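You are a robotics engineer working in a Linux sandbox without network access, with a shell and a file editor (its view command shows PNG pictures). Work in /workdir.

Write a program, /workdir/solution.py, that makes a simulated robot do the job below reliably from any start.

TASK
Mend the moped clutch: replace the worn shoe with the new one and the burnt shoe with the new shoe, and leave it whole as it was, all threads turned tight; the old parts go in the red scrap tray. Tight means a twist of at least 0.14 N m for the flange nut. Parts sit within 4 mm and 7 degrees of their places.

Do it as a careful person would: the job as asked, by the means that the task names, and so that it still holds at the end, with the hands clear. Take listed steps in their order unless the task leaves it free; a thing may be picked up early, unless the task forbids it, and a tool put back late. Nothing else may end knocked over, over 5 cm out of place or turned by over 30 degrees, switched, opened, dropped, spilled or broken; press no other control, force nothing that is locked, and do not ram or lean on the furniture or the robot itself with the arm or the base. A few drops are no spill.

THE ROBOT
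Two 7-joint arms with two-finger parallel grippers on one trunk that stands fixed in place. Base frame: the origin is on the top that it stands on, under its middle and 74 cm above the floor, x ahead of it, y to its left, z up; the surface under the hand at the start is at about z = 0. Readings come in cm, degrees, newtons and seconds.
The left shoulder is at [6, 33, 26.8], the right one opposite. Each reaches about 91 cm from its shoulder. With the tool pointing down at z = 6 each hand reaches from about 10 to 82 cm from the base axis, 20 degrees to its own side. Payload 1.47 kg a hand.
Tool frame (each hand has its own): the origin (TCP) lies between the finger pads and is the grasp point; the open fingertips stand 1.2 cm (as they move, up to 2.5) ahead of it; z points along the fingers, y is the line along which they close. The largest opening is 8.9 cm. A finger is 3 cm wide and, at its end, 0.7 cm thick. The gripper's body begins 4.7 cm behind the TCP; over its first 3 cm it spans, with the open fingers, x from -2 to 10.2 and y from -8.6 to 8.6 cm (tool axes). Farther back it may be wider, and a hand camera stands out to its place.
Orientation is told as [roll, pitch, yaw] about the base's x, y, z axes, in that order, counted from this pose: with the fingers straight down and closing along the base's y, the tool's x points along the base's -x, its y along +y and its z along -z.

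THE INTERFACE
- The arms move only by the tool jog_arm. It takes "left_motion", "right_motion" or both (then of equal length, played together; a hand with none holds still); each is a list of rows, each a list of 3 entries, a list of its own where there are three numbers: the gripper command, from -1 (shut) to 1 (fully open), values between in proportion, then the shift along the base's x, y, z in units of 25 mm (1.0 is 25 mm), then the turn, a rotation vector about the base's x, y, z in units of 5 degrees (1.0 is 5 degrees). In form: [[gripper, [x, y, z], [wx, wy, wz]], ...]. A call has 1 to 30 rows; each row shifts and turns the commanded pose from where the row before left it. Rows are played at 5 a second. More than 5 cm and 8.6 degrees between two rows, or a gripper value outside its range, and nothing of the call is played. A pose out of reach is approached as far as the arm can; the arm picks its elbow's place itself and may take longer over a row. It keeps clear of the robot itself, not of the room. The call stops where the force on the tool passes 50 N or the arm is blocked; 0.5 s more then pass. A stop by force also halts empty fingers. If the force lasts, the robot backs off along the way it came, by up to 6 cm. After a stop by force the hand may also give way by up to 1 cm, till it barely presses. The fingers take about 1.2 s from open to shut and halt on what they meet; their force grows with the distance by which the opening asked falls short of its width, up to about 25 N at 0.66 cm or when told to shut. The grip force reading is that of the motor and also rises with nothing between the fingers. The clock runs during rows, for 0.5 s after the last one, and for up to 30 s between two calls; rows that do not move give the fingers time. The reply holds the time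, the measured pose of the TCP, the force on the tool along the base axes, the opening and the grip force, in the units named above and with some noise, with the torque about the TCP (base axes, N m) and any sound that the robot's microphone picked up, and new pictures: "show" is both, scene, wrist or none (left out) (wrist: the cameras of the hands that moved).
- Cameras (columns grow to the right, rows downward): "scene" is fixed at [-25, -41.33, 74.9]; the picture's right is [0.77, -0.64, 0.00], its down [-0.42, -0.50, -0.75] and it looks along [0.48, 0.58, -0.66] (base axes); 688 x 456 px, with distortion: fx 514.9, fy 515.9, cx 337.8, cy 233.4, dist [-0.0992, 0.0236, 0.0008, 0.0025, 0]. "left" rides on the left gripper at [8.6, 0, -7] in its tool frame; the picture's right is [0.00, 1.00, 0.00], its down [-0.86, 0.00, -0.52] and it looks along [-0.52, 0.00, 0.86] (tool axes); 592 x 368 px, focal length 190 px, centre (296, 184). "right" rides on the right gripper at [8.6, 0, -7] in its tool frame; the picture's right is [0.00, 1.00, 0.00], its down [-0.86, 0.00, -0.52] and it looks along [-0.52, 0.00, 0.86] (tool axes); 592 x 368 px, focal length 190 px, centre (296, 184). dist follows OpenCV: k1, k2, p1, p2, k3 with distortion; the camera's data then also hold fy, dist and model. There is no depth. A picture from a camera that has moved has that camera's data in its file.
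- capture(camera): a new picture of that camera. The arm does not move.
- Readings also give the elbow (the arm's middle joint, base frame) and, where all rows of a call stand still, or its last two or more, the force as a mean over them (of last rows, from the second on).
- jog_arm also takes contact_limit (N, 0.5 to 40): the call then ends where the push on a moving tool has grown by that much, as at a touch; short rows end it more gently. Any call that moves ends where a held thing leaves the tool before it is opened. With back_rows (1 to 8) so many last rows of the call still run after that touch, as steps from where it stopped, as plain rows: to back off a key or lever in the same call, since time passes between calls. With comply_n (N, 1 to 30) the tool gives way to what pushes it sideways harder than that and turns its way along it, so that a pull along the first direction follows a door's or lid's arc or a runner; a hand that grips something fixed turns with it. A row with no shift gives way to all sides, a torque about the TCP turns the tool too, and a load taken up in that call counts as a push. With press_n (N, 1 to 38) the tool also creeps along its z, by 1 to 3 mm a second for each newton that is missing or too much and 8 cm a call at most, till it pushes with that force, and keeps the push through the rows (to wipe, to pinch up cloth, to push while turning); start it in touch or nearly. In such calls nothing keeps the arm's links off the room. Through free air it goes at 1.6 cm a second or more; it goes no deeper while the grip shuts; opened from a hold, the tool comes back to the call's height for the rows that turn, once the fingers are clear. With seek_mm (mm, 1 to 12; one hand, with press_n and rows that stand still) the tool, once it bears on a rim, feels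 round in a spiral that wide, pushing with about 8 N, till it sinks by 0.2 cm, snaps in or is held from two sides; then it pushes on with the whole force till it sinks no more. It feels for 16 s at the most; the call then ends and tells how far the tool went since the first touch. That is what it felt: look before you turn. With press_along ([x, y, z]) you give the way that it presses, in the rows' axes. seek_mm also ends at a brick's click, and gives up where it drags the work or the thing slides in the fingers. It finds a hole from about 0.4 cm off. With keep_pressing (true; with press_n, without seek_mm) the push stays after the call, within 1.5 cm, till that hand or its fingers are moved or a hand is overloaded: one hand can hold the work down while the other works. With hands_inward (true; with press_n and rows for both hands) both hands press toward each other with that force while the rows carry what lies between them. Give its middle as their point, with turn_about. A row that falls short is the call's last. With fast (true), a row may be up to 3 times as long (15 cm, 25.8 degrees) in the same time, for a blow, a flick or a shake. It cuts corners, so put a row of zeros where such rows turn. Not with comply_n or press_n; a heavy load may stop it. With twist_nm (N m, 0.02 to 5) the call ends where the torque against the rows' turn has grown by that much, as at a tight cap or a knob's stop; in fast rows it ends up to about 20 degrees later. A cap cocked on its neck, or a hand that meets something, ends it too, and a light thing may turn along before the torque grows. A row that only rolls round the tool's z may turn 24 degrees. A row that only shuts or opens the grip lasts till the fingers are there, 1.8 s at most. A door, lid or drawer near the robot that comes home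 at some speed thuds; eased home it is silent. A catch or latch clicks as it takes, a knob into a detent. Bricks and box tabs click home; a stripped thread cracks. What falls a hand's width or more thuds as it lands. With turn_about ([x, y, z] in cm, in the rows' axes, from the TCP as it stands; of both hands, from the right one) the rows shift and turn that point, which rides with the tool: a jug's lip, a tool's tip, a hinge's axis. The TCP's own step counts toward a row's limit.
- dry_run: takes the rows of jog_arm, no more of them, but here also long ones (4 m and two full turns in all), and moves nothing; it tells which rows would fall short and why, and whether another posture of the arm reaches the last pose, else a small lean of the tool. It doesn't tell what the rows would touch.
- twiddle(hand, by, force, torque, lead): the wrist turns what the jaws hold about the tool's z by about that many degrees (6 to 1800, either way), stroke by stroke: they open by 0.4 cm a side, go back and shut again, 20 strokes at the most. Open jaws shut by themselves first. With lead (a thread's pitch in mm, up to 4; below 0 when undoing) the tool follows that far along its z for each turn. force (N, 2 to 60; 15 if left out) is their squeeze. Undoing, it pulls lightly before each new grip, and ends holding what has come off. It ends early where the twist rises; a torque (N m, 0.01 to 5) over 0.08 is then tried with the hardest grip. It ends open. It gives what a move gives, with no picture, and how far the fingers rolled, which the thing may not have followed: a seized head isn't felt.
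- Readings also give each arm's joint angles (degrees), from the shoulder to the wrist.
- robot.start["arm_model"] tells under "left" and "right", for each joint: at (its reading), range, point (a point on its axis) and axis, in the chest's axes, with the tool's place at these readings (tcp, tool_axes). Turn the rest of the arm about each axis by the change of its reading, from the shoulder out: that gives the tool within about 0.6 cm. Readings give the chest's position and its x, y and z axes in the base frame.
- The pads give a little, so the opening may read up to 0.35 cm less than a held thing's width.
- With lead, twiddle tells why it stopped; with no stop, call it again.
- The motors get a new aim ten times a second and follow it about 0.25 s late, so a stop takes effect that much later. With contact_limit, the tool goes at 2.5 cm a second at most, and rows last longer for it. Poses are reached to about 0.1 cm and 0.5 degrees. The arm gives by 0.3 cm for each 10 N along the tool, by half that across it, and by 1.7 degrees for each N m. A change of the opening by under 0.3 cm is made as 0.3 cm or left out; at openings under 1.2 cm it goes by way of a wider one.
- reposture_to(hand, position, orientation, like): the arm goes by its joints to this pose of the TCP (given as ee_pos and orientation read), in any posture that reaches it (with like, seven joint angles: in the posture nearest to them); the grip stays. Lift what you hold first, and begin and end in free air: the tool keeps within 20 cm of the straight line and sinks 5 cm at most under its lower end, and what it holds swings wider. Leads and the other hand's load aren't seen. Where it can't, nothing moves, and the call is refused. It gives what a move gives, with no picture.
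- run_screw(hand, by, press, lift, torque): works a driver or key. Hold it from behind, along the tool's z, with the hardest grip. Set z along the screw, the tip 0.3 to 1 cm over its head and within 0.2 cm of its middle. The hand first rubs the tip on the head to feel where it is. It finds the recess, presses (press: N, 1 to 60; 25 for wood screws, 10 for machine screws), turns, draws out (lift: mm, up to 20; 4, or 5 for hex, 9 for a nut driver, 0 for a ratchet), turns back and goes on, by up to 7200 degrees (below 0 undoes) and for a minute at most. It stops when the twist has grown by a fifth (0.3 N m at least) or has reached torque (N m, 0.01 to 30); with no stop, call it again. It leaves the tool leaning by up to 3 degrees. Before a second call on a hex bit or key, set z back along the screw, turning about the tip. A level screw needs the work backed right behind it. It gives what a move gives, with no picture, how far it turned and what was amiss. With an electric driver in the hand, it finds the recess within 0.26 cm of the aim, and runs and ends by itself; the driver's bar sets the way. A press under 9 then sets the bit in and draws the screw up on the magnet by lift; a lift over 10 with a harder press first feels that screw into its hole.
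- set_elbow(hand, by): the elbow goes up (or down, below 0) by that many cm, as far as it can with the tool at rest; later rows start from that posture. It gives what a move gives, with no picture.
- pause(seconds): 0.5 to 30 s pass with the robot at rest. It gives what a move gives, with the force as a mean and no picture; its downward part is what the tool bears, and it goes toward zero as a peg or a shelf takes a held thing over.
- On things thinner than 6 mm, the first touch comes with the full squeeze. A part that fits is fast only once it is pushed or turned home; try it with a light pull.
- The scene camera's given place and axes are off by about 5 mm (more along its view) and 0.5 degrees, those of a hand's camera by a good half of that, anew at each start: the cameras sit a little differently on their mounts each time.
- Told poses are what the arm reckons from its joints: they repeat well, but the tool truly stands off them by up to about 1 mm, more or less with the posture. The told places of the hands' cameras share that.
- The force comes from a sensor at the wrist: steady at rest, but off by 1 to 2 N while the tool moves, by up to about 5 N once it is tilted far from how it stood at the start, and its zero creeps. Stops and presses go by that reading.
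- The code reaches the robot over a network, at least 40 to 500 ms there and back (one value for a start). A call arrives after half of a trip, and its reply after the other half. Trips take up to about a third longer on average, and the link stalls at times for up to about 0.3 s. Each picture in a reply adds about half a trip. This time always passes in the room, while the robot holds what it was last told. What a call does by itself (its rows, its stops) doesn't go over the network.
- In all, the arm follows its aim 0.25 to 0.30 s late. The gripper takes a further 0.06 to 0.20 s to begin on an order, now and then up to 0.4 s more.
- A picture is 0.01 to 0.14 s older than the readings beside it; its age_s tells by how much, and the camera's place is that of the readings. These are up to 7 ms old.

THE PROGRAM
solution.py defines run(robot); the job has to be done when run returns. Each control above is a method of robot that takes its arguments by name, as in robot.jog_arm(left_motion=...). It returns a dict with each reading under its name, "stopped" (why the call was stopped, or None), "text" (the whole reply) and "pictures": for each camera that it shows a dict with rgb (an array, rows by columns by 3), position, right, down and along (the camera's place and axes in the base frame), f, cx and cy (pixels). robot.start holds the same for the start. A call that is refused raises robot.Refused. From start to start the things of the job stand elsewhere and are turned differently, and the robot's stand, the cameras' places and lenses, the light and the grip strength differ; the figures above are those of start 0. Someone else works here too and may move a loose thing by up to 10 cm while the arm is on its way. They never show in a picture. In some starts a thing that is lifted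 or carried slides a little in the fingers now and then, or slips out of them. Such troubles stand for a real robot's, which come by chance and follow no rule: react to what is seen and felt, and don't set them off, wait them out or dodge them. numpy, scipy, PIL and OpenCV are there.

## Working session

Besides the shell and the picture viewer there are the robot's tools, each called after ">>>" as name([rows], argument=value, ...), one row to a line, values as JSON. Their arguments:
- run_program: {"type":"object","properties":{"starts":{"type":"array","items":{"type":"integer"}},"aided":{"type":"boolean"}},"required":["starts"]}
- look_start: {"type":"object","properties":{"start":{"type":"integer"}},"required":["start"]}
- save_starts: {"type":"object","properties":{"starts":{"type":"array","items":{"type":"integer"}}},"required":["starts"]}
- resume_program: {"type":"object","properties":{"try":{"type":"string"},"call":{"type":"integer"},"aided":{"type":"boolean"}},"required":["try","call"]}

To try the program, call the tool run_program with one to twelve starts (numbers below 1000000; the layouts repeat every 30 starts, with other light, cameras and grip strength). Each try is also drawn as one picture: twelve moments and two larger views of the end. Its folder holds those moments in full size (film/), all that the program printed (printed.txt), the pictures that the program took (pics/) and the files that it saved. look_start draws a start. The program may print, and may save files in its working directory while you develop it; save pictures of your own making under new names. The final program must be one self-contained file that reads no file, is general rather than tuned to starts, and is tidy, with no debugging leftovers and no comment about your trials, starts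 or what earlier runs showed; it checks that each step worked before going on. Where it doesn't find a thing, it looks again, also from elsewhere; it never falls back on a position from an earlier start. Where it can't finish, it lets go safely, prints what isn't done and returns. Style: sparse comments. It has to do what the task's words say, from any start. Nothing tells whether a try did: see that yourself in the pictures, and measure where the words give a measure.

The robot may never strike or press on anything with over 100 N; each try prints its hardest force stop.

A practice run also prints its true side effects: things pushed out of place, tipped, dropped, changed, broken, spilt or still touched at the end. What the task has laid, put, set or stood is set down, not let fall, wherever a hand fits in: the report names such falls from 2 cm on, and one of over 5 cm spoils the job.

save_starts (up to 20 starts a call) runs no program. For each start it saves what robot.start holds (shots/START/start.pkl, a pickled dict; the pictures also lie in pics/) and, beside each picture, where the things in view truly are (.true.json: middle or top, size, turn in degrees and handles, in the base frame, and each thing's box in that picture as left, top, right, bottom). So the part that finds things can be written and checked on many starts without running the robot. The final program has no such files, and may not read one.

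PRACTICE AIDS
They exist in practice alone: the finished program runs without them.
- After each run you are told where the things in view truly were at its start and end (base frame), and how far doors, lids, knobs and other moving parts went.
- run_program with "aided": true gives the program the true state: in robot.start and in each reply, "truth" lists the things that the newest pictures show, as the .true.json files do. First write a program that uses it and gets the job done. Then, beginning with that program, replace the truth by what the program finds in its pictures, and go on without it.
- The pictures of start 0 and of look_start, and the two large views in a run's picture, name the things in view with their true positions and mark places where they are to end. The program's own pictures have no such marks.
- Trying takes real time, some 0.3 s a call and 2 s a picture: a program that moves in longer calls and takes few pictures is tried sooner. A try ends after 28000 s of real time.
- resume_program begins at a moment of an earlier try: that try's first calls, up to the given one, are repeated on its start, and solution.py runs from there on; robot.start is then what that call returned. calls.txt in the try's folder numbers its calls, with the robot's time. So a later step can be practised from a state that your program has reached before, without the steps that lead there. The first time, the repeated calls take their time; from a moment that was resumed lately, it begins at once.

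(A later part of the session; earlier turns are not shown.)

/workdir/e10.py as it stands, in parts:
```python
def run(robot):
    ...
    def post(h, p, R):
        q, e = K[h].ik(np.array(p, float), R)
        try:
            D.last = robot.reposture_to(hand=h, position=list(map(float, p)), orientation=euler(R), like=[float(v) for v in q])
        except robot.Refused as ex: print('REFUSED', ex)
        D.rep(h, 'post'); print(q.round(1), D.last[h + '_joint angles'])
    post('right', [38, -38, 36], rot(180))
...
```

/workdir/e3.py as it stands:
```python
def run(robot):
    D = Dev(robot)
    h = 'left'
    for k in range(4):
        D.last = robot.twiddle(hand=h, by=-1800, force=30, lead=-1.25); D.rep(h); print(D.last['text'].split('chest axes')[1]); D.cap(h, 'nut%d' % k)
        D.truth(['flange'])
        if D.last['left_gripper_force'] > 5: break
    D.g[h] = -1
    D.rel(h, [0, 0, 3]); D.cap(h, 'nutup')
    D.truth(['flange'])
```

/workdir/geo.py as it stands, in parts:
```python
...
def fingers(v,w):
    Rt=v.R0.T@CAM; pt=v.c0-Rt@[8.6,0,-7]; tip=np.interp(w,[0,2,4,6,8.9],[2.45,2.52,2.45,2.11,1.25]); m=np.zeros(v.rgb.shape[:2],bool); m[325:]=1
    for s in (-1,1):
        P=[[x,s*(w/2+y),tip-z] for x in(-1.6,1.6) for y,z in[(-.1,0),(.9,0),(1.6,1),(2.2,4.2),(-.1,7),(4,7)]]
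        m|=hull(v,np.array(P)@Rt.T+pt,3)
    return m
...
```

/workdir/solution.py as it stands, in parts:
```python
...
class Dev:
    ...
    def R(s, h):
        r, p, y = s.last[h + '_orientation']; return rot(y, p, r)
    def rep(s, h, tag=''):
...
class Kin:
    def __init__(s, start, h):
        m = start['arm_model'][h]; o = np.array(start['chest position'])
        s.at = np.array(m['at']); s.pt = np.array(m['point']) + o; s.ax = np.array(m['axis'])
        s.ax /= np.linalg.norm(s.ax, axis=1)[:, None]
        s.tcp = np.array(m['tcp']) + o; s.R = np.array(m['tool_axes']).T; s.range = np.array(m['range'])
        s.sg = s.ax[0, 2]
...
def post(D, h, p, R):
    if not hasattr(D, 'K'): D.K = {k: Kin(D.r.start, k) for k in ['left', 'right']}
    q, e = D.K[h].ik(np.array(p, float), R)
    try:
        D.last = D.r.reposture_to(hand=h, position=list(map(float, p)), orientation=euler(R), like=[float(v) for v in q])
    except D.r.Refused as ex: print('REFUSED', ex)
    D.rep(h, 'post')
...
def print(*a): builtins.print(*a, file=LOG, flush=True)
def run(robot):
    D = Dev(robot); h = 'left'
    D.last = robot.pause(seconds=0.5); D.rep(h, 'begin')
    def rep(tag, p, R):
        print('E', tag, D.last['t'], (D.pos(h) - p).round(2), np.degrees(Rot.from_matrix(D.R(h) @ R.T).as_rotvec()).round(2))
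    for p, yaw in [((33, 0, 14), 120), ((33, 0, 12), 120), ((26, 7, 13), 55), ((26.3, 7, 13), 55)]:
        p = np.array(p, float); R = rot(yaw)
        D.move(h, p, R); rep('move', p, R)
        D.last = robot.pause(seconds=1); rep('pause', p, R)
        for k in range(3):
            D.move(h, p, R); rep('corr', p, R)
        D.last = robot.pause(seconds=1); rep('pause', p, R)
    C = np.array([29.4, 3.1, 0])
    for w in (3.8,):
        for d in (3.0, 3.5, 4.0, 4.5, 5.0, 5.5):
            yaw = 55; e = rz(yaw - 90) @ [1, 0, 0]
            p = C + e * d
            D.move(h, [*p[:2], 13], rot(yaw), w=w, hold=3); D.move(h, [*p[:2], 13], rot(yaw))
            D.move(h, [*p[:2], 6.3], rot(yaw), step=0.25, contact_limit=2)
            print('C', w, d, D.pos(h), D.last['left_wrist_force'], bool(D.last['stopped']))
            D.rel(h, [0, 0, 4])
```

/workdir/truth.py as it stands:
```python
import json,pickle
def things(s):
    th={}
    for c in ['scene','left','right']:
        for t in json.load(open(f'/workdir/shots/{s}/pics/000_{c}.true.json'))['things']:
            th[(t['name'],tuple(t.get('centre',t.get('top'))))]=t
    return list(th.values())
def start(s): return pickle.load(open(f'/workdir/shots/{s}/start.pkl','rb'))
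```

```bash
cd /workdir && cat > src/a_arm.py <<'E'
"""Replaces both shoes of the moped clutch with the left arm, guided by its hand camera.

Lengths are in cm, angles in degrees, and poses are 4 x 4 matrices in the base frame.
"""
import itertools

import cv2
import numpy as np


class Mishap(Exception):
    """A step did not work out."""


class Dropped(Mishap):
    """The held part has left the fingers."""


# ---------------------------------------------------------------- poses

DOWN = np.diag([-1., 1., -1., 1.])
inv = np.linalg.inv
norm = np.linalg.norm


def spin(vector):
    T = np.eye(4)
    T[:3, :3] = cv2.Rodrigues(np.radians(np.array(vector, float)))[0]
    return T


def pose(x=0., y=0., z=0., yaw=0.):
    T = spin([0, 0, yaw])
    T[:3, 3] = x, y, z
    return T


def tool(x, y, z, yaw, pitch=0.):
    return pose(x, y, z, yaw) @ spin([0, pitch, 0]) @ DOWN


def nudge(six):
    return pose(*six[:3]) @ spin(six[3:])


def raised(T, by):
    return pose(z=by) @ T


def at_height(T, z):
    return raised(T, z - T[2, 3])


def apply(T, points):
    return np.asarray(points, float) @ T[:3, :3].T + T[:3, 3]


def wrap(angle, period=360):
    return (angle + period / 2) % period - period / 2


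def polar(radius, angle, z=0.):
    a = np.radians(angle)
    return np.stack(np.broadcast_arrays(radius * np.cos(a), radius * np.sin(a), z), -1)


def yaw_of(T):
    return np.degrees(np.arctan2(-T[0, 1], T[1, 1]))


def tilt_of(T):
    return np.degrees(np.arccos(np.clip(T[2, 2], -1, 1)))


def level(T):
    return pose(*T[:3, 3], yaw_of(T))


def apart(A, B):
    return norm(A[:2, 3] - B[:2, 3])


def difference(A, B):
    """Shift and rotation vector from A to B along the base axes."""
    return B[:3, 3] - A[:3, 3], np.degrees(cv2.Rodrigues(B[:3, :3] @ A[:3, :3].T)[0].ravel())


def line(A, B, step=2.5, turn=8.):
    shift, rotation = difference(A, B)
    n = int(max(1, np.ceil(norm(shift) / step), np.ceil(norm(rotation) / turn)))
    return [pose(*(A[:3, 3] + shift * k / n)) @ spin(rotation * k / n) @ pose(*-A[:3, 3]) @ A
            for k in range(1, n + 1)]


def angles_of(T):
    R = T @ DOWN
    return np.degrees([np.arctan2(R[2, 1], R[2, 2]), -np.arcsin(R[2, 0]), np.arctan2(R[1, 0], R[0, 0])])


# ---------------------------------------------------------------- the arm

OPEN = 8.9


def fingertip(width):
    return np.interp(width, [0, 2, 4, 6, OPEN], [2.48, 2.52, 2.45, 2.11, 1.25])


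def finger_points(width, side):
    tip = fingertip(width)
    profile = [(0, tip), (.7, tip), (1.4, tip - 1), (2.1, -2.3), (3.1, -3.3), (4.2, -4.6), (0, -4.6)]
    return np.array([(x, side * (width / 2 + y), z) for x in (-1.4, -.7, 0, .7, 1.4) for y, z in profile])


def hand_points(width):
    """Points on the underside of the gripper, its camera and the wrist, in the tool frame."""
    body = [(x, y, -4.7) for x in np.linspace(-2, 10.2, 13) for y in np.linspace(-3, 3, 7)]
    wrist = polar(5., np.arange(0, 360, 15), -9.)
    return np.vstack([finger_points(width, 1), finger_points(width, -1), body, wrist])


class Chain:
    """Kinematics of one arm."""

    def __init__(self, start, hand):
        model = start['arm_model'][hand]
        chest = pose(*start['chest position'])
        chest[:3, :3] = np.transpose(start['chest axes'])
        self.readings = np.array(model['at'])
        self.limits = np.array(model['range']) + [4, -4]
        self.points = apply(chest, model['point'])
        axes = np.array(model['axis']) @ chest[:3, :3].T
        self.axes = axes / norm(axes, axis=1)[:, None]
        tcp = pose(*model['tcp'])
        tcp[:3, :3] = np.transpose(model['tool_axes'])
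        self.tcp = chest @ tcp
        self.shoulder = self.points[0, :2]

    def bearing(self, T):
        x, y = T[:2, 3] - self.shoulder
        return np.hypot(x, y), np.degrees(np.arctan2(y, x))

    def forward(self, joints):
        T, points, axes = np.eye(4), [], []
        for point, axis, angle in zip(self.points, self.axes, joints - self.readings):
            points.append(apply(T, point))
            axes.append(T[:3, :3] @ axis)
            T = T @ pose(*point) @ spin(axis * angle) @ pose(*-point)
        return T @ self.tcp, np.array(points), np.array(axes)

    def solve(self, goal, flip=0):
        """Joint angles with the elbow up; flip = 1 or -1 turns the forearm over. None if out of range."""
        joints = np.array([self.axes[0, 2] * self.bearing(goal)[1], -15, 0, 140, 160 * flip, -35 if flip else 45, 0])
        joints[6] = np.sign(self.axes[6] @ -self.tcp[:3, 2]) * wrap(yaw_of(goal) - yaw_of(self.forward(joints)[0]))
        free = np.arange(7) != (4 if flip else 2)
        for _ in range(40):
            T, points, axes = self.forward(joints)
            shift, rotation = difference(T, goal)
            error = np.r_[shift, 20 * np.radians(rotation)]
            if norm(error) < .02:
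                joints[6] = wrap(joints[6])
                inside = (joints > self.limits[:, 0]).all() and (joints < self.limits[:, 1]).all()
                return joints if inside else None
            J = np.c_[np.cross(axes, T[:3, 3] - points), 20 * axes].T[:, free]
            joints[free] += np.clip(np.degrees(np.linalg.solve(J.T @ J + .5 * np.eye(6), J.T @ error)), -15, 15)
        return None


class Arm:
    def __init__(self, robot, hand):
        self.robot, self.hand = robot, hand
        self.chain = Chain(robot.start, hand)
        self.reply = robot.start
        self.aim = self.pose
        self.opening = self.width
        self.flip = 0
        self.holds = False

    def reading(self, name):
        return np.array(self.reply[f'{self.hand}_{name}'], float)

    @property
    def pose(self):
        roll, pitch, yaw = self.reading('orientation')
        return pose(*self.reading('ee_pos'), yaw) @ spin([0, pitch, 0]) @ spin([roll, 0, 0]) @ DOWN

    @property
    def z(self):
        return self.reading('ee_pos')[2]

    @property
    def width(self):
        return float(self.reading('width'))

    def call(self, name, **arguments):
        """Runs a control and returns why it stopped, if it did."""
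        self.reply = getattr(self.robot, name)(**arguments)
        shift, rotation = difference(self.aim, self.pose)
        if self.reply['stopped'] or norm(shift) > .3 or norm(rotation) > 1.5:
            self.aim = self.pose
        else:  # moving the aim part of the way to the reading works off a steady error without hunting
            self.aim = pose(*(self.aim[:3, 3] + .5 * shift)) @ spin(.4 * rotation) @ pose(*-self.aim[:3, 3]) @ self.aim
        return self.reply['stopped']

    def rows(self, path, start):
        command = float(np.clip(2 * self.opening / OPEN - 1, -1, 1))
        steps = [difference(A, B) for A, B in zip([start] + path, path)]
        return [[command, (shift / 2.5).tolist(), (rotation / 5).tolist()] for shift, rotation in steps]

    def follow(self, path, **options):
        """Plays a list of poses; True if a touch ended it."""
        for k in range(0, len(path), 30):
            part = path[k:k + 30]
            rows, self.aim = self.rows(part, self.aim), part[-1]
            stopped = self.call('jog_arm', **{self.hand + '_motion': rows}, **options)
            if self.holds and self.width < self.holds - .4:
                self.holds = False
                raise Dropped('a part slipped out of the fingers')
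            if stopped and 'contact_limit' in options:
                return True
            shift, rotation = difference(self.pose, part[-1])
            if stopped or (not options and (norm(shift) > 1 or norm(rotation) > 4)):
                raise Mishap(f'the arm did not get to its place ({stopped})')
        return False

    def reaches(self, path):
        part = path[::-1][::int(np.ceil(len(path) / 30))][::-1]
        try:
            text = self.robot.dry_run(**{self.hand + '_motion': self.rows(part, self.aim)})['text']
        except self.robot.Refused:
            return False
        return 'fall short' not in text

    def go(self, goal, step=2.5):
        self.follow(line(self.aim, goal, step))

    def settle(self, goal, within=.04):
        for _ in range(5):
            self.go(goal, 1.)
            shift, rotation = difference(self.pose, goal)
            if norm(shift[:2]) < within and norm(rotation) < .5:
                break

    def lower(self, goal, limit=3., step=.25):
        """Goes to goal, slowly at the end; True if it touched something on the way."""
        path = line(self.aim, goal, step)
        slow = min(len(path) - 1, 3)
        if slow:
            path = path[:-slow] + line(path[-slow - 1], goal, .1)
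        return self.follow(path, contact_limit=limit)

    def grip(self, opening):
        self.opening, self.holds = opening, False
        self.follow([self.aim] * 2)
        return self.width

    def reposture(self, goal, flip=0):
        joints = self.chain.solve(goal, flip)
        like = {} if joints is None else {'like': joints.tolist()}
        self.aim = goal
        try:
            self.call('reposture_to', hand=self.hand, position=goal[:3, 3].tolist(),
                      orientation=angles_of(goal).tolist(), **like)
        except self.robot.Refused as reason:
            self.aim = self.pose
            raise Mishap(f'the {self.hand} arm could not change its posture ({reason})')
        forearm = self.reading('joint angles')[4]
        self.flip = int(np.sign(forearm)) if abs(forearm) > 90 else 0

    def roll_at(self, T):
        """What the last joint will read at T in the present posture."""
        now = self.pose
        change = yaw_of(T) - yaw_of(now) - self.chain.bearing(T)[1] + self.chain.bearing(now)[1]
        return wrap(self.reading('joint angles')[6] + change)

    def sweep(self, A, B, step=2.5):
        """Poses from A to B on an arc round the shoulder, turning the way that the last joint allows."""
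        (r0, a0), (r1, a1) = self.chain.bearing(A), self.chain.bearing(B)
        swing = wrap(a1 - a0)
        turn = wrap(yaw_of(B) - yaw_of(A))
        turn += 360 * round((self.roll_at(B) - self.roll_at(A) + swing - turn) / 360)
        lean0, lean1 = (difference(DOWN, inv(level(T)) @ T)[1] for T in (A, B))
        length = norm([r1 - r0, np.radians(swing) * max(r0, r1), B[2, 3] - A[2, 3]])
        n = int(np.ceil(max(1, length / step, (abs(turn) + norm(lean1 - lean0)) / 8)))
        path = []
        for k in np.arange(1, n + 1) / n:
            place = polar(r0 + k * (r1 - r0), a0 + k * swing, A[2, 3] + k * (B[2, 3] - A[2, 3]))
            path.append(pose(*place + [*self.chain.shoulder, 0], yaw_of(A) + k * turn)
                        @ spin(lean0 + k * (lean1 - lean0)) @ DOWN)
        return path
E
cat > src/b_vision.py <<'E'


# ---------------------------------------------------------------- pictures

TINTS = {'yellow': (.5, .5, -1), 'orange': (1, -1, 0), 'blue': (-.8, -.2, 1), 'red': (1, -.5, -.5),
         'light': (.33, .33, .33), 'any': (0, 0, 0)}


def between(value, low, high, soft=.04):
    return np.clip(np.minimum(value - low, high - value) / (2 * soft) + .5, 0, 1)


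class View:
    """A picture of the hand camera. mount is the error of the camera's told pose."""

    def __init__(self, picture, mount, hand, width):
        self.rgb = picture['rgb'].astype(np.float32)
        self.light = 255 * (self.rgb / 255) ** 1.6
        self.told = pose(*picture['position'])
        self.told[:3, :3] = np.transpose([picture['right'], picture['down'], picture['along']])
        self.focal = picture['f']
        self.centre = np.array([picture['cx'], picture['cy']]) - .5
        self.size = np.array(self.rgb.shape[1::-1])
        self.camera = self.told @ mount
        self.fingers = self.cover([apply(hand, finger_points(width, side)) for side in (1, -1)], 2)
        self.fingers[int(.88 * self.size[1]):] = True
        self.colours = self.classify()

    def classify(self):
        red, green, blue = cv2.split(np.log(cv2.GaussianBlur(self.rgb, (0, 0), .6) + 4))
        r, b = red - green, blue - green
        greenish = (between(r, -.5, -.12) * between(b, -.4, .08) > .5) & ~self.fingers
        bright = green - np.median(green[greenish] if greenish.any() else green)
        if greenish.mean() > .05:  # the mat serves as a colour reference
            r, b = r - np.median(r[greenish]) - .25, b - np.median(b[greenish]) - .14
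        colours = {'mat': between(r, -.5, -.13) * between(b, -.4, .04),
                   'yellow': between(r, -.1, .5) * between(b, -9, -.7),
                   'orange': between(r, .2, .85) * between(b, -9, -.15),
                   'red': between(r, .7, 9) * between(b, -.5, .4),
                   'blue': between(r, -9, -.15) * between(b, .2, 9),
                   'brass': between(r, -.05, .4) * between(b, -9, -.14),
                   'grey': between(r, -.13, .15) * between(b, -.2, .2)}
        colours['light'] = colours['grey'] * between(bright, .4, 9, .15)
        return {name: (image * ~self.fingers).astype(np.float32) for name, image in colours.items()}

    def project(self, points, camera=None):
        camera = self.camera if camera is None else camera
        local = (points - camera[:3, 3]) @ camera[:3, :3]
        return self.focal * local[..., :2] / np.maximum(local[..., 2:], .5) + self.centre

    def cover(self, solids, grow=1):
        """Mask of the pixels that convex point sets hide."""
        mask = np.zeros(self.rgb.shape[:2], np.uint8)
        for points in solids:
            cv2.fillConvexPoly(mask, cv2.convexHull(np.round(self.project(points)).astype(np.int32)), 1)
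        return cv2.dilate(mask, np.ones((2 * grow + 1,) * 2, np.uint8)) > 0

    def sample(self, image, points):
        """An image's values at a two-dimensional array of points, 0 outside."""
        pixels = self.project(points).astype(np.float32)
        return cv2.remap(image, pixels[..., 0], pixels[..., 1], cv2.INTER_LINEAR)

    def match(self, edges, T, hidden, reach):
        """For each visible model point: the point, the picture's edge near it, its normal, and if there is one."""
        eye = apply(inv(T), self.camera[:3, 3])
        local, tangent, outward = edges[:, :3], edges[:, 3:6], edges[:, 6:9]
        pixels = self.project(apply(T, local))
        facing = ((eye - local) * outward).sum(1) / norm(eye - local, axis=1)
        seen = ((pixels > 3) & (pixels < self.size - 4)).all(1) & ((edges[:, 12] == 0) | (facing * edges[:, 12] > .03))
        column, row = np.round(pixels[seen]).astype(int).T
        seen[seen] = ~hidden[row, column]
        local, pixels, tint = local[seen], pixels[seen], edges[seen, 9:12]
        if not seen.any():
            return local, pixels, pixels, seen[seen]
        along = self.project(apply(T, local + .01 * tangent[seen])) - pixels
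        normal = along[:, ::-1] * [1, -1] / norm(along, axis=1)[:, None]
        normal *= np.sign(((self.project(apply(T, local + .01 * outward[seen])) - pixels) * normal).sum(1))[:, None]
        offsets = np.arange(-reach - 1, reach + 1.1, .5)
        grid = (pixels[:, None] + normal[:, None] * offsets[:, None]).astype(np.float32)
        profile = cv2.remap(self.light, grid[..., 0], grid[..., 1], cv2.INTER_CUBIC, borderMode=cv2.BORDER_REPLICATE)
        fall = profile[:, :-2] - profile[:, 2:]
        fall = np.where(tint.any(1)[:, None], (fall * tint[:, None]).sum(2), norm(fall, axis=2) / 1.7)
        before, peak, after = fall[:, :-2], fall[:, 1:-1], fall[:, 2:]
        strong = (peak >= before) & (peak >= after) & (peak > .8 + .03 * profile[:, 2:-2].mean(2))
        merit = np.where(strong, peak, 0) * np.exp(-.5 * (offsets[2:-2] / reach) ** 2)
        best = np.arange(len(local)), merit.argmax(1)
        curve = np.minimum(before[best] - 2 * peak[best] + after[best], -1e-6)
        offset = offsets[2:-2][best[1]] + .25 * np.clip((before[best] - after[best]) / curve, -2, 2)
        return local, pixels + normal * offset[:, None], normal, merit[best] > 0


class Fit:
    """Fits a shape's edges to pictures. spread is the leeway of the pose along and about its own axes."""

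    def __init__(self, shape, views, start, spread, solids=(), reaches=(6, 4, 2.5, 1.5), mount_spread=(0,) * 6):
        spread = np.r_[spread, mount_spread, .25]
        free = np.flatnonzero(spread)
        state = np.zeros(13)
        hidden = [view.fingers | view.cover(solids) for view in views]

        def residuals(x):
            T, mount = start @ nudge(x[:6]), nudge(x[6:12])
            return np.concatenate([
                ((view.project(apply(T, local), view.camera @ mount) - edge) * normal).sum(1) + x[12]
                for view, (local, edge, normal, _) in zip(views, matches)])

        for reach in reaches:
            T = start @ nudge(state[:6])
            matches = [view.match(shape.edges(apply(inv(T), view.camera[:3, 3])), T, mask, reach)
                       for view, mask in zip(views, hidden)]
            found = np.concatenate([match[3] for match in matches])
            for _ in range(3):
                error = residuals(state)
                J = np.transpose([(residuals(state + 1e-3 * np.eye(13)[k]) - error) / 1e-3 for k in free])
                weight = found / (1 + (error / (.3 * reach)) ** 2) ** 2 / (.25 * reach) ** 2
                normal_matrix = J.T @ (J * weight[:, None]) + np.diag(spread[free] ** -2)
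                state[free] -= np.linalg.solve(normal_matrix, J.T @ (weight * error) + state[free] / spread[free] ** 2)
        self.pose, self.mount = start @ nudge(state[:6]), nudge(state[6:12])
        self.count = int((found & (abs(residuals(state)) < .8)).sum())
        self.share = self.count / max(len(found), 1)
        self.good = self.share > shape.share and self.count >= shape.count


def spot(shape, view, area, height=0., cell=.3):
    """Poses within area (x0, x1, y0, y1) at which the picture has a shape's colours, as (score, pose), best first."""
    half = int(max(abs(points[:, :2]).max() for points, _, _ in shape.colours) / cell * 1.42) + 1
    xs, ys = (np.arange(low - half * cell, high + (half + 1) * cell, cell) for low, high in (area[:2], area[2:]))
    grid = np.stack(np.meshgrid(xs, ys, [height], indexing='ij'), -1)[:, :, 0]
    layers = [view.sample(view.colours[colour], grid + [0, 0, points[0, 2]]) for points, colour, _ in shape.colours]
    yaws = np.arange(0, shape.period, shape.yaw_step)
    scores = np.zeros((len(yaws), len(xs), len(ys)), np.float32)
    for score, yaw in zip(scores, yaws):
        for layer, (points, _, weight) in zip(layers, shape.colours):
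            kernel = np.zeros((2 * half + 1,) * 2, np.float32)
            cells = np.round(apply(pose(yaw=yaw), points)[:, :2] / cell).astype(int) + half
            np.add.at(kernel, tuple(cells.T), weight / len(points))
            score += cv2.filter2D(layer, -1, kernel, borderType=cv2.BORDER_CONSTANT)
    scores, grid = scores[:, half:-half, half:-half], grid[half:-half, half:-half]
    best, found = scores.max(0), []
    while len(found) < 4 and best.max() > shape.score:
        i, j = np.unravel_index(best.argmax(), best.shape)
        found.append((float(best[i, j]), pose(*grid[i, j], yaws[scores[:, i, j].argmax()])))
        best[norm(grid - grid[i, j], axis=2) < shape.spacing] = 0
    return found


# ---------------------------------------------------------------- shapes

def edge(points, tangent, outward, tint, facing=0):
    """Edge points; the tint falls in the outward direction. facing 1 or -1: only seen from outside or inside."""
    n = len(points)
    return np.c_[points, np.broadcast_to(tangent, (n, 3)), np.broadcast_to(outward, (n, 3)),
                 np.tile([*TINTS[tint], facing], (n, 1))]


def arc(radius, first, last, z, n, tint, sign=1, facing=0, centre=(0, 0, 0)):
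    angles = first + (last - first) * (np.arange(n) + .5) / n
    return edge(polar(radius, angles, z) + centre, polar(1, angles + 90), polar(sign, angles), tint, facing * sign)


def outline(corners, z, n, tint, sign=1, facing=0, closed=True):
    corners = np.c_[np.array(corners)[:, :2], np.full(len(corners), z)]
    sides = list(zip(corners, np.roll(corners, -1, 0)))[:None if closed else -1]
    return np.vstack([edge(a + np.outer((np.arange(n) + 1) / (n + 1), b - a), (b - a) / norm(b - a),
                           sign * np.cross(b - a, [0, 0, 1]) / norm(b - a), tint, facing * sign) for a, b in sides])


def oblong(x, y, z=0.):
    return np.array([(x, -y, z), (x, y, z), (-x, y, z), (-x, -y, z)], float)


def ring(radius, z=0., n=24, centre=(0, 0, 0)):
    return polar(radius, np.arange(n) * 360 / n, z) + centre


def border(corners, n=8):
    return np.vstack([np.linspace(a, b, n, endpoint=False) for a, b in zip(corners, np.roll(corners, -1, 0))])


def prism(corners, bottom, top):
    return np.vstack([corners * [1, 1, 0] + [0, 0, z] for z in (bottom, top)])


class Shape:
    """A kind of thing: its edges, its colours as (points, colour, weight), and convex solids that enclose it."""
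    period, yaw_step, spacing, score = 360, 6, 5., .6
    share, count = .5, 30
    lines = None

    def edges(self, eye):
        return self.lines


class Plate(Shape):
    period = 180
    bolts = oblong(4.1, 5.9)
    lines = np.vstack([outline(oblong(5.18, 7.), .77, 30, 'yellow', facing=-1),
                       outline(oblong(5.18, 7.), 0, 30, 'yellow', facing=1)]
                      + [outline(ring(.56, n=6, centre=bolt), z, 3, 'yellow', -1, facing)
                         for bolt in bolts for z, facing in ((1.22, -1), (.77, 1))])
    colours = [(border(oblong(4.7, 6.6, .8))[abs(border(oblong(4.7, 6.6))[:, 1]) > 4], 'yellow', .7),
               (border(oblong(6.6, 8.2)), 'mat', .5), (ring(3., .8), 'mat', -.5)]
    solids = [prism(oblong(5.2, 7), 0, 1.3), prism(ring(4.75), 2.8, 3.5), prism(ring(.85), 3.5, 6.6),
              prism(ring(.6), 6.6, 9.9)]
    score = .55


class Tray(Shape):
    period, spacing = 180, 10.
    lines = outline(oblong(9.6, 7.6), 2.5, 20, 'red', facing=-1)
    colours = [(np.vstack([border(oblong(9.2, 7.2, 2.)), border(oblong(8.4, 6.4, 2.))]), 'red', .6),
               (border(oblong(11., 9., 2.)), 'mat', .4), (border(oblong(10.3, 8.3, 2.)), 'red', -.4)]
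    solids = [prism(oblong(9.7, 7.7), 0, 2.6)]


PIVOT = np.array([3.7, 0, 0])
POSTS = polar(3.7, np.array([37.5, 132.5]))


def shoe_edges(metal, lining):
    return np.vstack([
        arc(2.51, 3, 150, 1.83, 40, metal, -1), arc(4.89, 2, 21, 1.83, 6, metal),
        arc(1.18, 180, 360, 1.83, 20, metal, centre=PIVOT), arc(.39, 0, 360, 1.83, 14, metal, -1, centre=PIVOT),
        outline(polar(np.array([4.5, 2.5]), 152.6), 1.83, 10, metal, closed=False),
        arc(4.46, 27, 146, 1.81, 40, metal), arc(5.17, 27, 146, 1.8, 40, lining),
        outline(polar(np.array([4.5, 5.2]), 23.6), 1.8, 3, lining, closed=False),
        outline(polar(np.array([5.2, 4.5]), 148.7), 1.8, 3, lining, closed=False)])


class Shoe(Shape):
    lines = shoe_edges('light', 'orange')
    around = np.vstack([polar(6., np.arange(0, 160, 12)), polar(1.6, np.arange(30, 150, 20)),
                        polar(3.7, np.array([-32, 166]))])
    colours = [(polar(4.83, np.arange(28, 146, 5), 1.8), 'orange', .4),
               (polar(np.array([[3.], [3.9]]), np.arange(-10, 150, 8), 1.8).reshape(-1, 3), 'light', .35),
               (around + [0, 0, 1.8], 'light', -.25), (around + [0, 0, 1.8], 'mat', .25)]
    solids = [prism(polar(np.array([[2.4], [5.2]]), np.linspace(a, a + 43, 4)).reshape(-1, 3), 0, 1.9)
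              for a in (-19, 24, 67, 110)] + [prism(ring(.25, n=8, centre=post), 1.8, 2.8) for post in POSTS]
    middle = np.array([.2, 1.9, 0])
    width, opening = 3., 4.1


class OldShoe(Shoe):
    lines = shoe_edges('any', 'any')
    colours = [(Shoe.colours[1][0], 'grey', .65), (Shoe.around + [0, 0, 1.8], 'grey', -.35),
               (Shoe.around + [0, 0, 1.8], 'mat', .35)]


class Spring(Shape):
    period, spacing, count = 180, 2.5, 20
    eyes = np.array([(2.5, 0, 0), (-2.5, 0, 0)])
    lines = np.vstack([np.vstack([arc(.54, first, first + 280, .16, 14, 'blue', centre=eye),
                                  arc(.31, 0, 360, .16, 12, 'blue', -1, centre=eye)])
                       for eye, first in zip(eyes, (-140, 40))])
    colours = [(np.array([(x, y, .55) for x in np.linspace(-1.2, 1.2, 9) for y in (-.25, 0, .25)]), 'blue', .6),
               (np.vstack([ring(.42, .15, 8, eye) for eye in eyes]), 'blue', .4),
               (border(oblong(3.6, 1.1, .5)), 'blue', -.8)]
    solids = [prism(oblong(3.05, .55), 0, 1.1)]
    middle = np.zeros(3)
    width, opening = 1.04, 2.2

    def edges(self, eye):
        side = np.cross([1, 0, 0], eye - [0, 0, .56])
        side /= norm(side)
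        axis = np.linspace([-1.1, 0, .56], [1.1, 0, .56], 10)
        return np.vstack([self.lines] + [edge(axis + .48 * s, [1, 0, 0], s, 'blue') for s in (side, -side)])


class Nut(Shape):
    period, yaw_step, spacing, count, score = 60, 15, 2.5, 14, .5
    lines = np.vstack([outline(ring(.99, n=6), 1.28, 4, 'yellow', facing=-1),
                       arc(.48, 0, 360, 1.28, 16, 'yellow', -1), arc(1.08, 0, 360, .1, 30, 'yellow', facing=1)])
    colours = [(ring(.72, 1.28, 12), 'brass', .65), (ring(2.1, .6), 'mat', .35), (ring(2.1, .6), 'brass', -.6)]
    solids = [prism(ring(1.08), 0, 1.3)]
    middle = np.zeros(3)
    width, opening = 1.68, 3.2


class Bell(Shape):
    period, spacing, count = 60, 8., 50
    holes = polar(3.6, np.arange(30, 360, 60))
    lines = np.vstack([arc(5.57, 0, 360, 3.36, 120, 'any', facing=-1), arc(5.65, 0, 360, 0, 80, 'any', facing=1)]
                      + [arc(.81, 0, 360, 3.38, 16, 'light', -1, centre=hole) for hole in holes])
    colours = [(np.vstack([ring(5., 3.4), polar(3.6, np.arange(0, 360, 60), 3.4)]), 'light', .7),
               (holes + [0, 0, 3.4], 'light', -.3), (ring(6.8, 3.4), 'mat', .3), (ring(6.4, 3.4), 'light', -.4)]
    solids = [prism(ring(5.65), 0, 3.4), prism(ring(1.6), 3.4, 5.)]
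    middle = np.zeros(3)
    width, opening = 3.1, 4.6


PLATE, TRAY, SHOE, OLD_SHOE, SPRING, NUT, BELL = Plate(), Tray(), Shoe(), OldShoe(), Spring(), Nut(), Bell()
E
cat > src/dev0.py <<'E'


import builtins, pickle
LOG = open('log.txt', 'w')
def log(*a): builtins.print(*a, file=LOG, flush=True)
def fmt(T):
    lean = difference(level(T) @ (DOWN if T[2, 2] < 0 else np.eye(4)), T)[1]
    return '(%.2f %.2f %.2f y%.1f t%.1f,%.1f)' % (*T[:3, 3], yaw_of(T), lean[0], lean[1])
E
cat > e14.py <<'E'

def run(robot):
    left, right = Arm(robot, 'left'), Arm(robot, 'right')
    right.reposture(tool(38, -38, 36, 180))
    left.reposture(tool(26, 18, 30, 0, 31))
    n = [0]
    def cap():
        d = robot.capture(camera='left')
        pickle.dump((d['pictures']['left'], left.pose, left.width), open('s%d.pkl' % n[0], 'wb')); n[0] += 1
    cap()
    for T in [tool(24, -6, 30, 0, 31), tool(36, -10, 29, 180), tool(36, 12, 29, 180), tool(33, 34, 29, 180)]:
        path = left.sweep(left.aim, T, 4.5); log(left.reaches(path)); left.follow(path); log(fmt(left.pose), left.reading('joint angles')); cap()
    C = [t for t in robot.start['truth'] if t['name'] == 'clutch bell'][0]['centre']
    az = left.chain.bearing(pose(*C))[1]
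    for d in (315, 225, 135, 45):
        T = tool(C[0], C[1], 17, az + d)
        path = left.sweep(left.aim, T, 4.5); log(left.reaches(path)); left.follow(path); log(fmt(left.pose), left.reading('joint angles')); cap()
    left.go(at_height(left.aim, 28))
    for flip in (1, -1):
        T = tool(24, 18, 28, -40 - 60 * flip); log(left.chain.solve(T, flip))
        try:
            left.reposture(T, flip); log(left.reply['t'], fmt(left.pose), left.reading('joint angles'), left.reading('elbow'), left.flip)
            T = tool(13, 20, 14, -62 + 120 * flip)
            path = left.sweep(left.aim, T, 4.5); log(left.reaches(path)); left.follow(path); log(fmt(left.pose), left.reading('joint angles'), left.reading('elbow'))
            left.go(at_height(T, 8)); log(fmt(left.pose), left.reading('joint angles'), left.reading('elbow'))
            left.go(at_height(T, 14))
            T = tool(26, 18, 28, -40 + 60 * flip); left.follow(left.sweep(left.aim, T, 4.5)); log(fmt(left.pose), left.reading('joint angles'), left.reading('elbow'))
            left.reposture(tool(26, 18, 28, 90)); log(left.reply['t'], fmt(left.pose), left.reading('joint angles'))
        except Mishap as e: log('MISHAP', e, fmt(left.pose), left.reading('joint angles'))
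E
cat > mk2.sh <<'E'
#!/bin/bash
cd /workdir; cat src/a_arm.py src/b_vision.py "$@" > solution.py; python -c "import ast;ast.parse(open('/workdir/solution.py').read())"
E
chmod +x mk2.sh; ./mk2.sh src/dev0.py e14.py; python - <<'E'
import os,time; os.chdir('/tmp')
exec(open('/workdir/solution.py').read())
import sys; sys.path.insert(0,'/workdir')
from truth import start
K=Chain(start(0),'left'); K2=Chain(start(0),'right')
t=time.time()
for T,f in [(tool(26,18,30,0,31),0),(tool(24,18,28,-100),1),(tool(24,18,28,20),-1),(tool(13,20,2.75,0),1),(tool(13,20,2.75,0),-1),(tool(13,20,2.75,0),0)]:
    q=K.solve(T,f); print(None if q is None else q.round())
print(K2.solve(tool(38,-38,36,180)),time.time()-t)
E
```

```text
[  24.  -21.    0.  126.   12.  104. -156.]
[104. -29. -43. 128. 160. -75. -30.]
[ -24.  -29.   43.  128. -160.  -75.   30.]
[122. -10. -51. 165. 160. -23.  90.]
[   2.  -10.   51.  165. -160.  -23.   33.]
None
[-8.91988515e+00 -2.95352227e+01  0.00000000e+00  1.22781156e+02
 -3.77074072e-03  8.67498488e+01 -8.90819796e+00] 0.014708995819091797
```

>>> run_program(starts=[7,20,26,8,27], aided=true)

```text
start 7: the program ran to its end; ended at 76 s after 42 calls; force stops 0; side effects: none; picture: runs/017_start7/film.png
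truly, at the start (base frame, cm): new shoe middle [0.4, 20.4, 1.4], turned -164.0 degrees; new shoe middle [22.1, 28.4, 1.4], turned 166.0 degrees; clutch bell middle [14.5, 8.0, 6.1], turned -90.0 degrees; flange nut middle [14.5, 8.0, 9.3], turned -90.0 degrees; worn shoe middle [16.4, 7.8, 4.9], turned -90.0 degrees; burnt shoe middle [12.6, 8.2, 4.9], turned 90.0 degrees; red scrap tray top [15.5, -11.5, 0.4], turned -90.0 degrees; clutch leaflet middle [47.3, 1.8, 13.3], turned -91.0 degrees; red plug cap middle [26.4, 48.8, 3.4], turned -90.0 degrees; new spark plug middle [26.4, 56.6, 4.7], turned -90.0 degrees; engine leaflet middle [46.4, 74.0, 13.3], turned -90.0 degrees; long head nut middle [21.0, 50.0, 2.1], turned -90.0 degrees; long head nut middle [21.0, 54.4, 2.1], turned -90.0 degrees; long head nut middle [21.0, 45.6, 2.1], turned -90.0 degrees; long head nut middle [21.0, 58.8, 2.1], turned -90.0 degrees; wooden peg board middle [18.8, 52.2, 1.2], turned -90.0 degrees
truly, at the end (base frame, cm): new shoe middle [0.4, 20.4, 1.4], turned -164.0 degrees; new shoe middle [22.1, 28.4, 1.4], turned 166.0 degrees; blue shoe spring middle [14.7, 10.7, 5.9], turned 175.0 degrees; blue shoe spring middle [14.3, 5.3, 5.9], turned 175.0 degrees; clutch bell middle [14.5, 8.0, 6.1], turned -90.0 degrees; flange nut middle [14.5, 8.0, 9.3], turned -90.0 degrees; worn shoe middle [16.4, 7.8, 4.9], turned -90.0 degrees; burnt shoe middle [12.6, 8.2, 4.9], turned 90.0 degrees; red scrap tray top [15.5, -11.5, 0.4], turned -90.0 degrees; clutch leaflet middle [47.3, 1.8, 13.3], turned -91.0 degrees; long head nut middle [21.0, 45.6, 2.1], turned -90.0 degrees; red plug cap middle [26.4, 48.8, 3.4], turned -90.0 degrees; hollow dowel middle [10.6, 45.6, 1.6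], turned -90.0 degrees; red scrap tray middle [15.5, -11.5, 1.3], turned -90.0 degrees; wooden peg board middle [18.8, 52.2, 1.2], turned -90.0 degrees

start 20: the program ran to its end; ended at 93 s after 42 calls; force stops 0; side effects: none; picture: runs/017_start20/film.png
truly, at the start (base frame, cm): new shoe middle [30.3, 5.7, 1.4], turned -39.0 degrees; new shoe middle [3.8, 21.6, 1.4], turned 169.0 degrees; blue shoe spring middle [19.7, 5.7, 5.9], turned 175.0 degrees; blue shoe spring middle [19.3, 0.3, 5.9], turned 175.0 degrees; clutch bell middle [19.5, 3.0, 6.1], turned -90.0 degrees; flange nut middle [19.5, 3.0, 9.3], turned -90.0 degrees; worn shoe middle [21.4, 2.8, 4.9], turned -90.0 degrees; burnt shoe middle [17.6, 3.2, 4.9], turned 90.0 degrees; red scrap tray top [20.5, -16.5, 0.4], turned -90.0 degrees; clutch leaflet middle [50.1, -6.6, 13.3], turned -93.0 degrees; red scrap tray middle [20.5, -16.5, 1.3], turned -90.0 degrees; red plug cap middle [31.4, 43.8, 3.4], turned -90.0 degrees; long head nut middle [26.0, 40.6, 2.1], turned -90.0 degrees
truly, at the end (base frame, cm): new shoe middle [30.3, 5.7, 1.4], turned -39.0 degrees; new shoe middle [3.8, 21.6, 1.4], turned 169.0 degrees; blue shoe spring middle [19.7, 5.7, 5.9], turned 175.0 degrees; blue shoe spring middle [19.3, 0.3, 5.9], turned 175.0 degrees; clutch bell middle [19.5, 3.0, 6.1], turned -90.0 degrees; flange nut middle [19.5, 3.0, 9.3], turned -90.0 degrees; worn shoe middle [21.4, 2.8, 4.9], turned -90.0 degrees; burnt shoe middle [17.6, 3.2, 4.9], turned 90.0 degrees; red scrap tray top [20.5, -16.5, 0.4], turned -90.0 degrees; long head nut middle [26.0, 40.6, 2.1], turned -90.0 degrees; thick washer middle [20.8, 40.6, 2.1], turned -90.0 degrees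; red plug cap middle [31.4, 43.8, 3.4], turned -90.0 degrees; hollow dowel middle [15.6, 40.6, 1.6], turned -90.0 degrees; long head nut middle [26.0, 45.0, 2.1], turned -90.0 degrees; thick washer middle [20.8, 45.0, 2.1], turned -90.0 degrees; hollow dowel middle [15.6, 45.0, 1.6], turned -90.0 degrees

start 26: the program ran to its end; ended at 78 s after 42 calls; force stops 0; side effects: none; picture: runs/017_start26/film.png
truly, at the start (base frame, cm): new shoe middle [18.8, 40.4, 1.4], turned -138.0 degrees; new shoe middle [33.7, 33.2, 1.4], turned -18.0 degrees; blue shoe spring middle [24.7, 15.7, 5.9], turned 175.0 degrees; blue shoe spring middle [24.3, 10.3, 5.9], turned 175.0 degrees; clutch bell middle [24.5, 13.0, 6.1], turned -90.0 degrees; flange nut middle [24.5, 13.0, 9.3], turned -90.0 degrees; worn shoe middle [26.4, 12.8, 4.9], turned -90.0 degrees; burnt shoe middle [22.6, 13.2, 4.9], turned 90.0 degrees; red scrap tray top [25.5, -6.5, 0.4], turned -90.0 degrees; red plug cap middle [36.4, 53.8, 3.4], turned -90.0 degrees; new spark plug middle [36.4, 61.6, 4.7], turned -90.0 degrees; long head nut middle [31.0, 55.0, 2.1], turned -90.0 degrees; long head nut middle [31.0, 50.6, 2.1], turned -90.0 degrees; clutch leaflet middle [52.8, 22.3, 13.3], turned -86.0 degrees; long head nut middle [31.0, 59.4, 2.1], turned -90.0 degrees; thick washer middle [25.8, 55.0, 2.1], turned -90.0 degrees
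truly, at the end (base frame, cm): new shoe middle [18.8, 40.4, 1.4], turned -138.0 degrees; new shoe middle [33.7, 33.2, 1.4], turned -18.0 degrees; blue shoe spring middle [24.7, 15.7, 5.9], turned 175.0 degrees; blue shoe spring middle [24.3, 10.3, 5.9], turned 175.0 degrees; clutch bell middle [24.5, 13.0, 6.1], turned -90.0 degrees; flange nut middle [24.5, 13.0, 9.3], turned -90.0 degrees; worn shoe middle [26.4, 12.8, 4.9], turned -90.0 degrees; burnt shoe middle [22.6, 13.2, 4.9], turned 90.0 degrees; red scrap tray top [25.5, -6.5, 0.4], turned -90.0 degrees; clutch leaflet middle [52.8, 22.3, 13.3], turned -86.0 degrees; red scrap tray middle [25.5, -6.5, 1.3], turned -90.0 degrees; long head nut middle [31.0, 50.6, 2.1], turned -90.0 degrees; red plug cap middle [36.4, 53.8, 3.4], turned -90.0 degrees

start 8: the program ran to its end; ended at 83 s after 42 calls; force stops 0; side effects: none; picture: runs/017_start8/film.png
truly, at the start (base frame, cm): new shoe middle [13.1, 16.8, 1.4], turned -123.0 degrees; new shoe middle [29.5, 15.7, 1.4], turned -57.0 degrees; blue shoe spring middle [29.7, -4.3, 5.9], turned 175.0 degrees; clutch bell middle [29.5, -7.0, 6.1], turned -90.0 degrees; flange nut middle [29.5, -7.0, 9.3], turned -90.0 degrees; worn shoe middle [31.4, -7.2, 4.9], turned -90.0 degrees; burnt shoe middle [27.6, -6.8, 4.9], turned 90.0 degrees; red scrap tray top [30.5, -26.5, 0.4], turned -90.0 degrees; red plug cap middle [41.4, 33.8, 3.4], turned -90.0 degrees; long head nut middle [36.0, 30.6, 2.1], turned -90.0 degrees; clutch leaflet middle [60.9, -8.3, 13.3], turned -88.0 degrees; thick washer middle [30.8, 30.6, 2.1], turned -90.0 degrees; red scrap tray middle [30.5, -26.5, 1.3], turned -90.0 degrees; long head nut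 middle [36.0, 35.0, 2.1], turned -90.0 degrees; thick washer middle [30.8, 35.0, 2.1], turned -90.0 degrees; hollow dowel middle [25.6, 30.6, 1.6], turned -90.0 degrees
truly, at the end (base frame, cm): new shoe middle [13.1, 16.8, 1.4], turned -123.0 degrees; new shoe middle [29.5, 15.7, 1.4], turned -57.0 degrees; blue shoe spring middle [29.7, -4.3, 5.9], turned 175.0 degrees; blue shoe spring middle [29.3, -9.7, 5.9], turned 175.0 degrees; clutch bell middle [29.5, -7.0, 6.1], turned -90.0 degrees; flange nut middle [29.5, -7.0, 9.3], turned -90.0 degrees; worn shoe middle [31.4, -7.2, 4.9], turned -90.0 degrees; burnt shoe middle [27.6, -6.8, 4.9], turned 90.0 degrees; red scrap tray top [30.5, -26.5, 0.4], turned -90.0 degrees; hollow dowel middle [25.6, 30.6, 1.6], turned -90.0 degrees; hollow dowel middle [25.6, 35.0, 1.6], turned -90.0 degrees; wooden peg board middle [33.8, 37.2, 1.2], turned -90.0 degrees; red scrap tray middle [30.5, -26.5, 1.3], turned -90.0 degrees

start 27: the program ran to its end; ended at 73 s after 42 calls; force stops 0; side effects: none; picture: runs/017_start27/film.png
truly, at the start (base frame, cm): new shoe middle [25.2, -1.8, 1.4], turned 154.0 degrees; new shoe middle [12.3, 21.4, 1.4], turned 68.0 degrees; blue shoe spring middle [14.3, 0.3, 5.9], turned 175.0 degrees; clutch bell middle [14.5, 3.0, 6.1], turned -90.0 degrees; flange nut middle [14.5, 3.0, 9.3], turned -90.0 degrees; worn shoe middle [16.4, 2.8, 4.9], turned -90.0 degrees; burnt shoe middle [12.6, 3.2, 4.9], turned 90.0 degrees; red scrap tray top [15.5, -16.5, 0.4], turned -90.0 degrees; clutch leaflet middle [43.6, 2.9, 13.3], turned -86.0 degrees; red plug cap middle [26.4, 43.8, 3.4], turned -90.0 degrees; long head nut middle [21.0, 40.6,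 2.1], turned -90.0 degrees; red scrap tray middle [15.5, -16.5, 1.3], turned -90.0 degrees
truly, at the end (base frame, cm): new shoe middle [25.2, -1.8, 1.4], turned 154.0 degrees; new shoe middle [12.3, 21.4, 1.4], turned 68.0 degrees; blue shoe spring middle [14.7, 5.7, 5.9], turned 175.0 degrees; blue shoe spring middle [14.3, 0.3, 5.9], turned 175.0 degrees; clutch bell middle [14.5, 3.0, 6.1], turned -90.0 degrees; flange nut middle [14.5, 3.0, 9.3], turned -90.0 degrees; worn shoe middle [16.4, 2.8, 4.9], turned -90.0 degrees; burnt shoe middle [12.6, 3.2, 4.9], turned 90.0 degrees; red scrap tray top [15.5, -16.5, 0.4], turned -90.0 degrees; clutch leaflet middle [43.6, 2.9, 13.3], turned -86.0 degrees; long head nut middle [21.0, 40.6, 2.1], turned -90.0 degrees; red plug cap middle [26.4, 43.8, 3.4], turned -90.0 degrees; thick washer middle [15.8, 40.6, 2.1], turned -90.0 degrees; long head nut middle [21.0, 45.0, 2.1], turned -90.0 degrees; hollow dowel middle [10.6, 40.6, 1.6], turned -90.0 degrees; thick washer middle [15.8, 45.0, 2.1], turned -90.0 degrees
```

```bash
cd /workdir && cut -c1-150 runs/017_start7/log.txt | tr -s ' ' | paste -sd' ' | sed 's/True/\nT/g; s/False/\nF/g' | cut -c1-330; grep -c False runs/017_*/log.txt; grep MISHAP runs/017_*/log.txt; python mont.py runs/017_start7/s{0,1,2,3,4,5,6,7,8}.pkl -s 0.85 -c 3
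```

```text
T (23.97 -6.10 29.99 y-0.2 t0.1,31.0) [ 37.8 4.6 14.5 101.5 22.9 93.9 -130.2] 
T (35.95 -9.97 28.84 y-179.9 t0.1,0.1) [29.2 10.1 28.6 96. -4.9 75.3 58.7] 
T (35.99 12.07 28.94 y180.0 t-0.1,0.0) [ 18. -22.8 14.2 128.5 5.7 73.7 29.5] 
T (32.98 33.96 28.98 y180.0 t0.0,0.0) [ 7.4 -42.3 -6.8 142.1 -4.6 80.1 3.1] 
T (14.50 7.96 16.91 y-116.6 t0.2,-0.0) [ 20.1 -56. 46.6 157.7 38.9 72.5 100.3] 
T (14.52 8.00 16.96 y153.6 t0.2,0.1) [ 39.5 -44.7 30.3 159.4 23.4 63.4 24.5] 
T (14.54 7.95 17.00 y63.8 t0.1,-0.0) [ 59.1 -39.9 11.8 160.2 8.7 59.4 -52.4] 
T (14.52 7.99 16.98 y-26.2 t-0.2,-0.0) [ 78.4 -39.8 -7.1 160.6 -5.2 58.8 -130.6] [103.48029894 -29.12700431 -42.83131976 127.72795857 160.  -75.39657018 -30.27598649] 42.2 (23.97 17.98 27.94 y-99.9 t-0.0,-0.1) [101.1 -28.1 -41.6 127.7 161. -74.8 -31.7] [11.4 42.5 54.48] 1 
T (13.01 20.04 13.95 y58.3 t0.2,-0.1) [ 72.5 -27.1 -7.3 158. 175.4 -49.1 127.3] [ 3.99 41.5 55.3 ] (13.05 19.97 7.98 y58.2 t0.2,-0.1) [ 72.1 -17. -7.9 162.1 175.8 -35. 126.2] [ 5.61 36.71 56.3 ] (26.05 17.99 28.04 y20.0 t-0.2,0.5) [ 83. -18.9 -35.6 123.6 169.1 -72.4 72.3] [ 8.39 38.82 55.9 ] 56.2 (26.00 18.04 28.02 y89.9 t-0.0,-
T (12.99 20.07 13.94 y178.0 t-0.1,0.1) [ 48.4 -27.5 8.8 158.2 -174.5 -49.1 -129.5] [-0.48 39.08 55.2 ] (13.02 20.02 7.96 y178.1 t0.0,0.2) [ 47.7 -17.4 10.5 162.3 -174.3 -35. -128.8] [ 2.7 35.19 56.3 ] (25.98 17.99 27.99 y-100.1 t0.2,0.3) [ 14.6 -15.3 17.6 123.5 -175.2 -71.5 -70. ] [ 2.79 32.19 56.41] 76.1 (25.99 17.97 28.02 y89.
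runs/017_start20/log.txt:0
runs/017_start26/log.txt:0
runs/017_start27/log.txt:0
runs/017_start7/log.txt:0
runs/017_start8/log.txt:0
```

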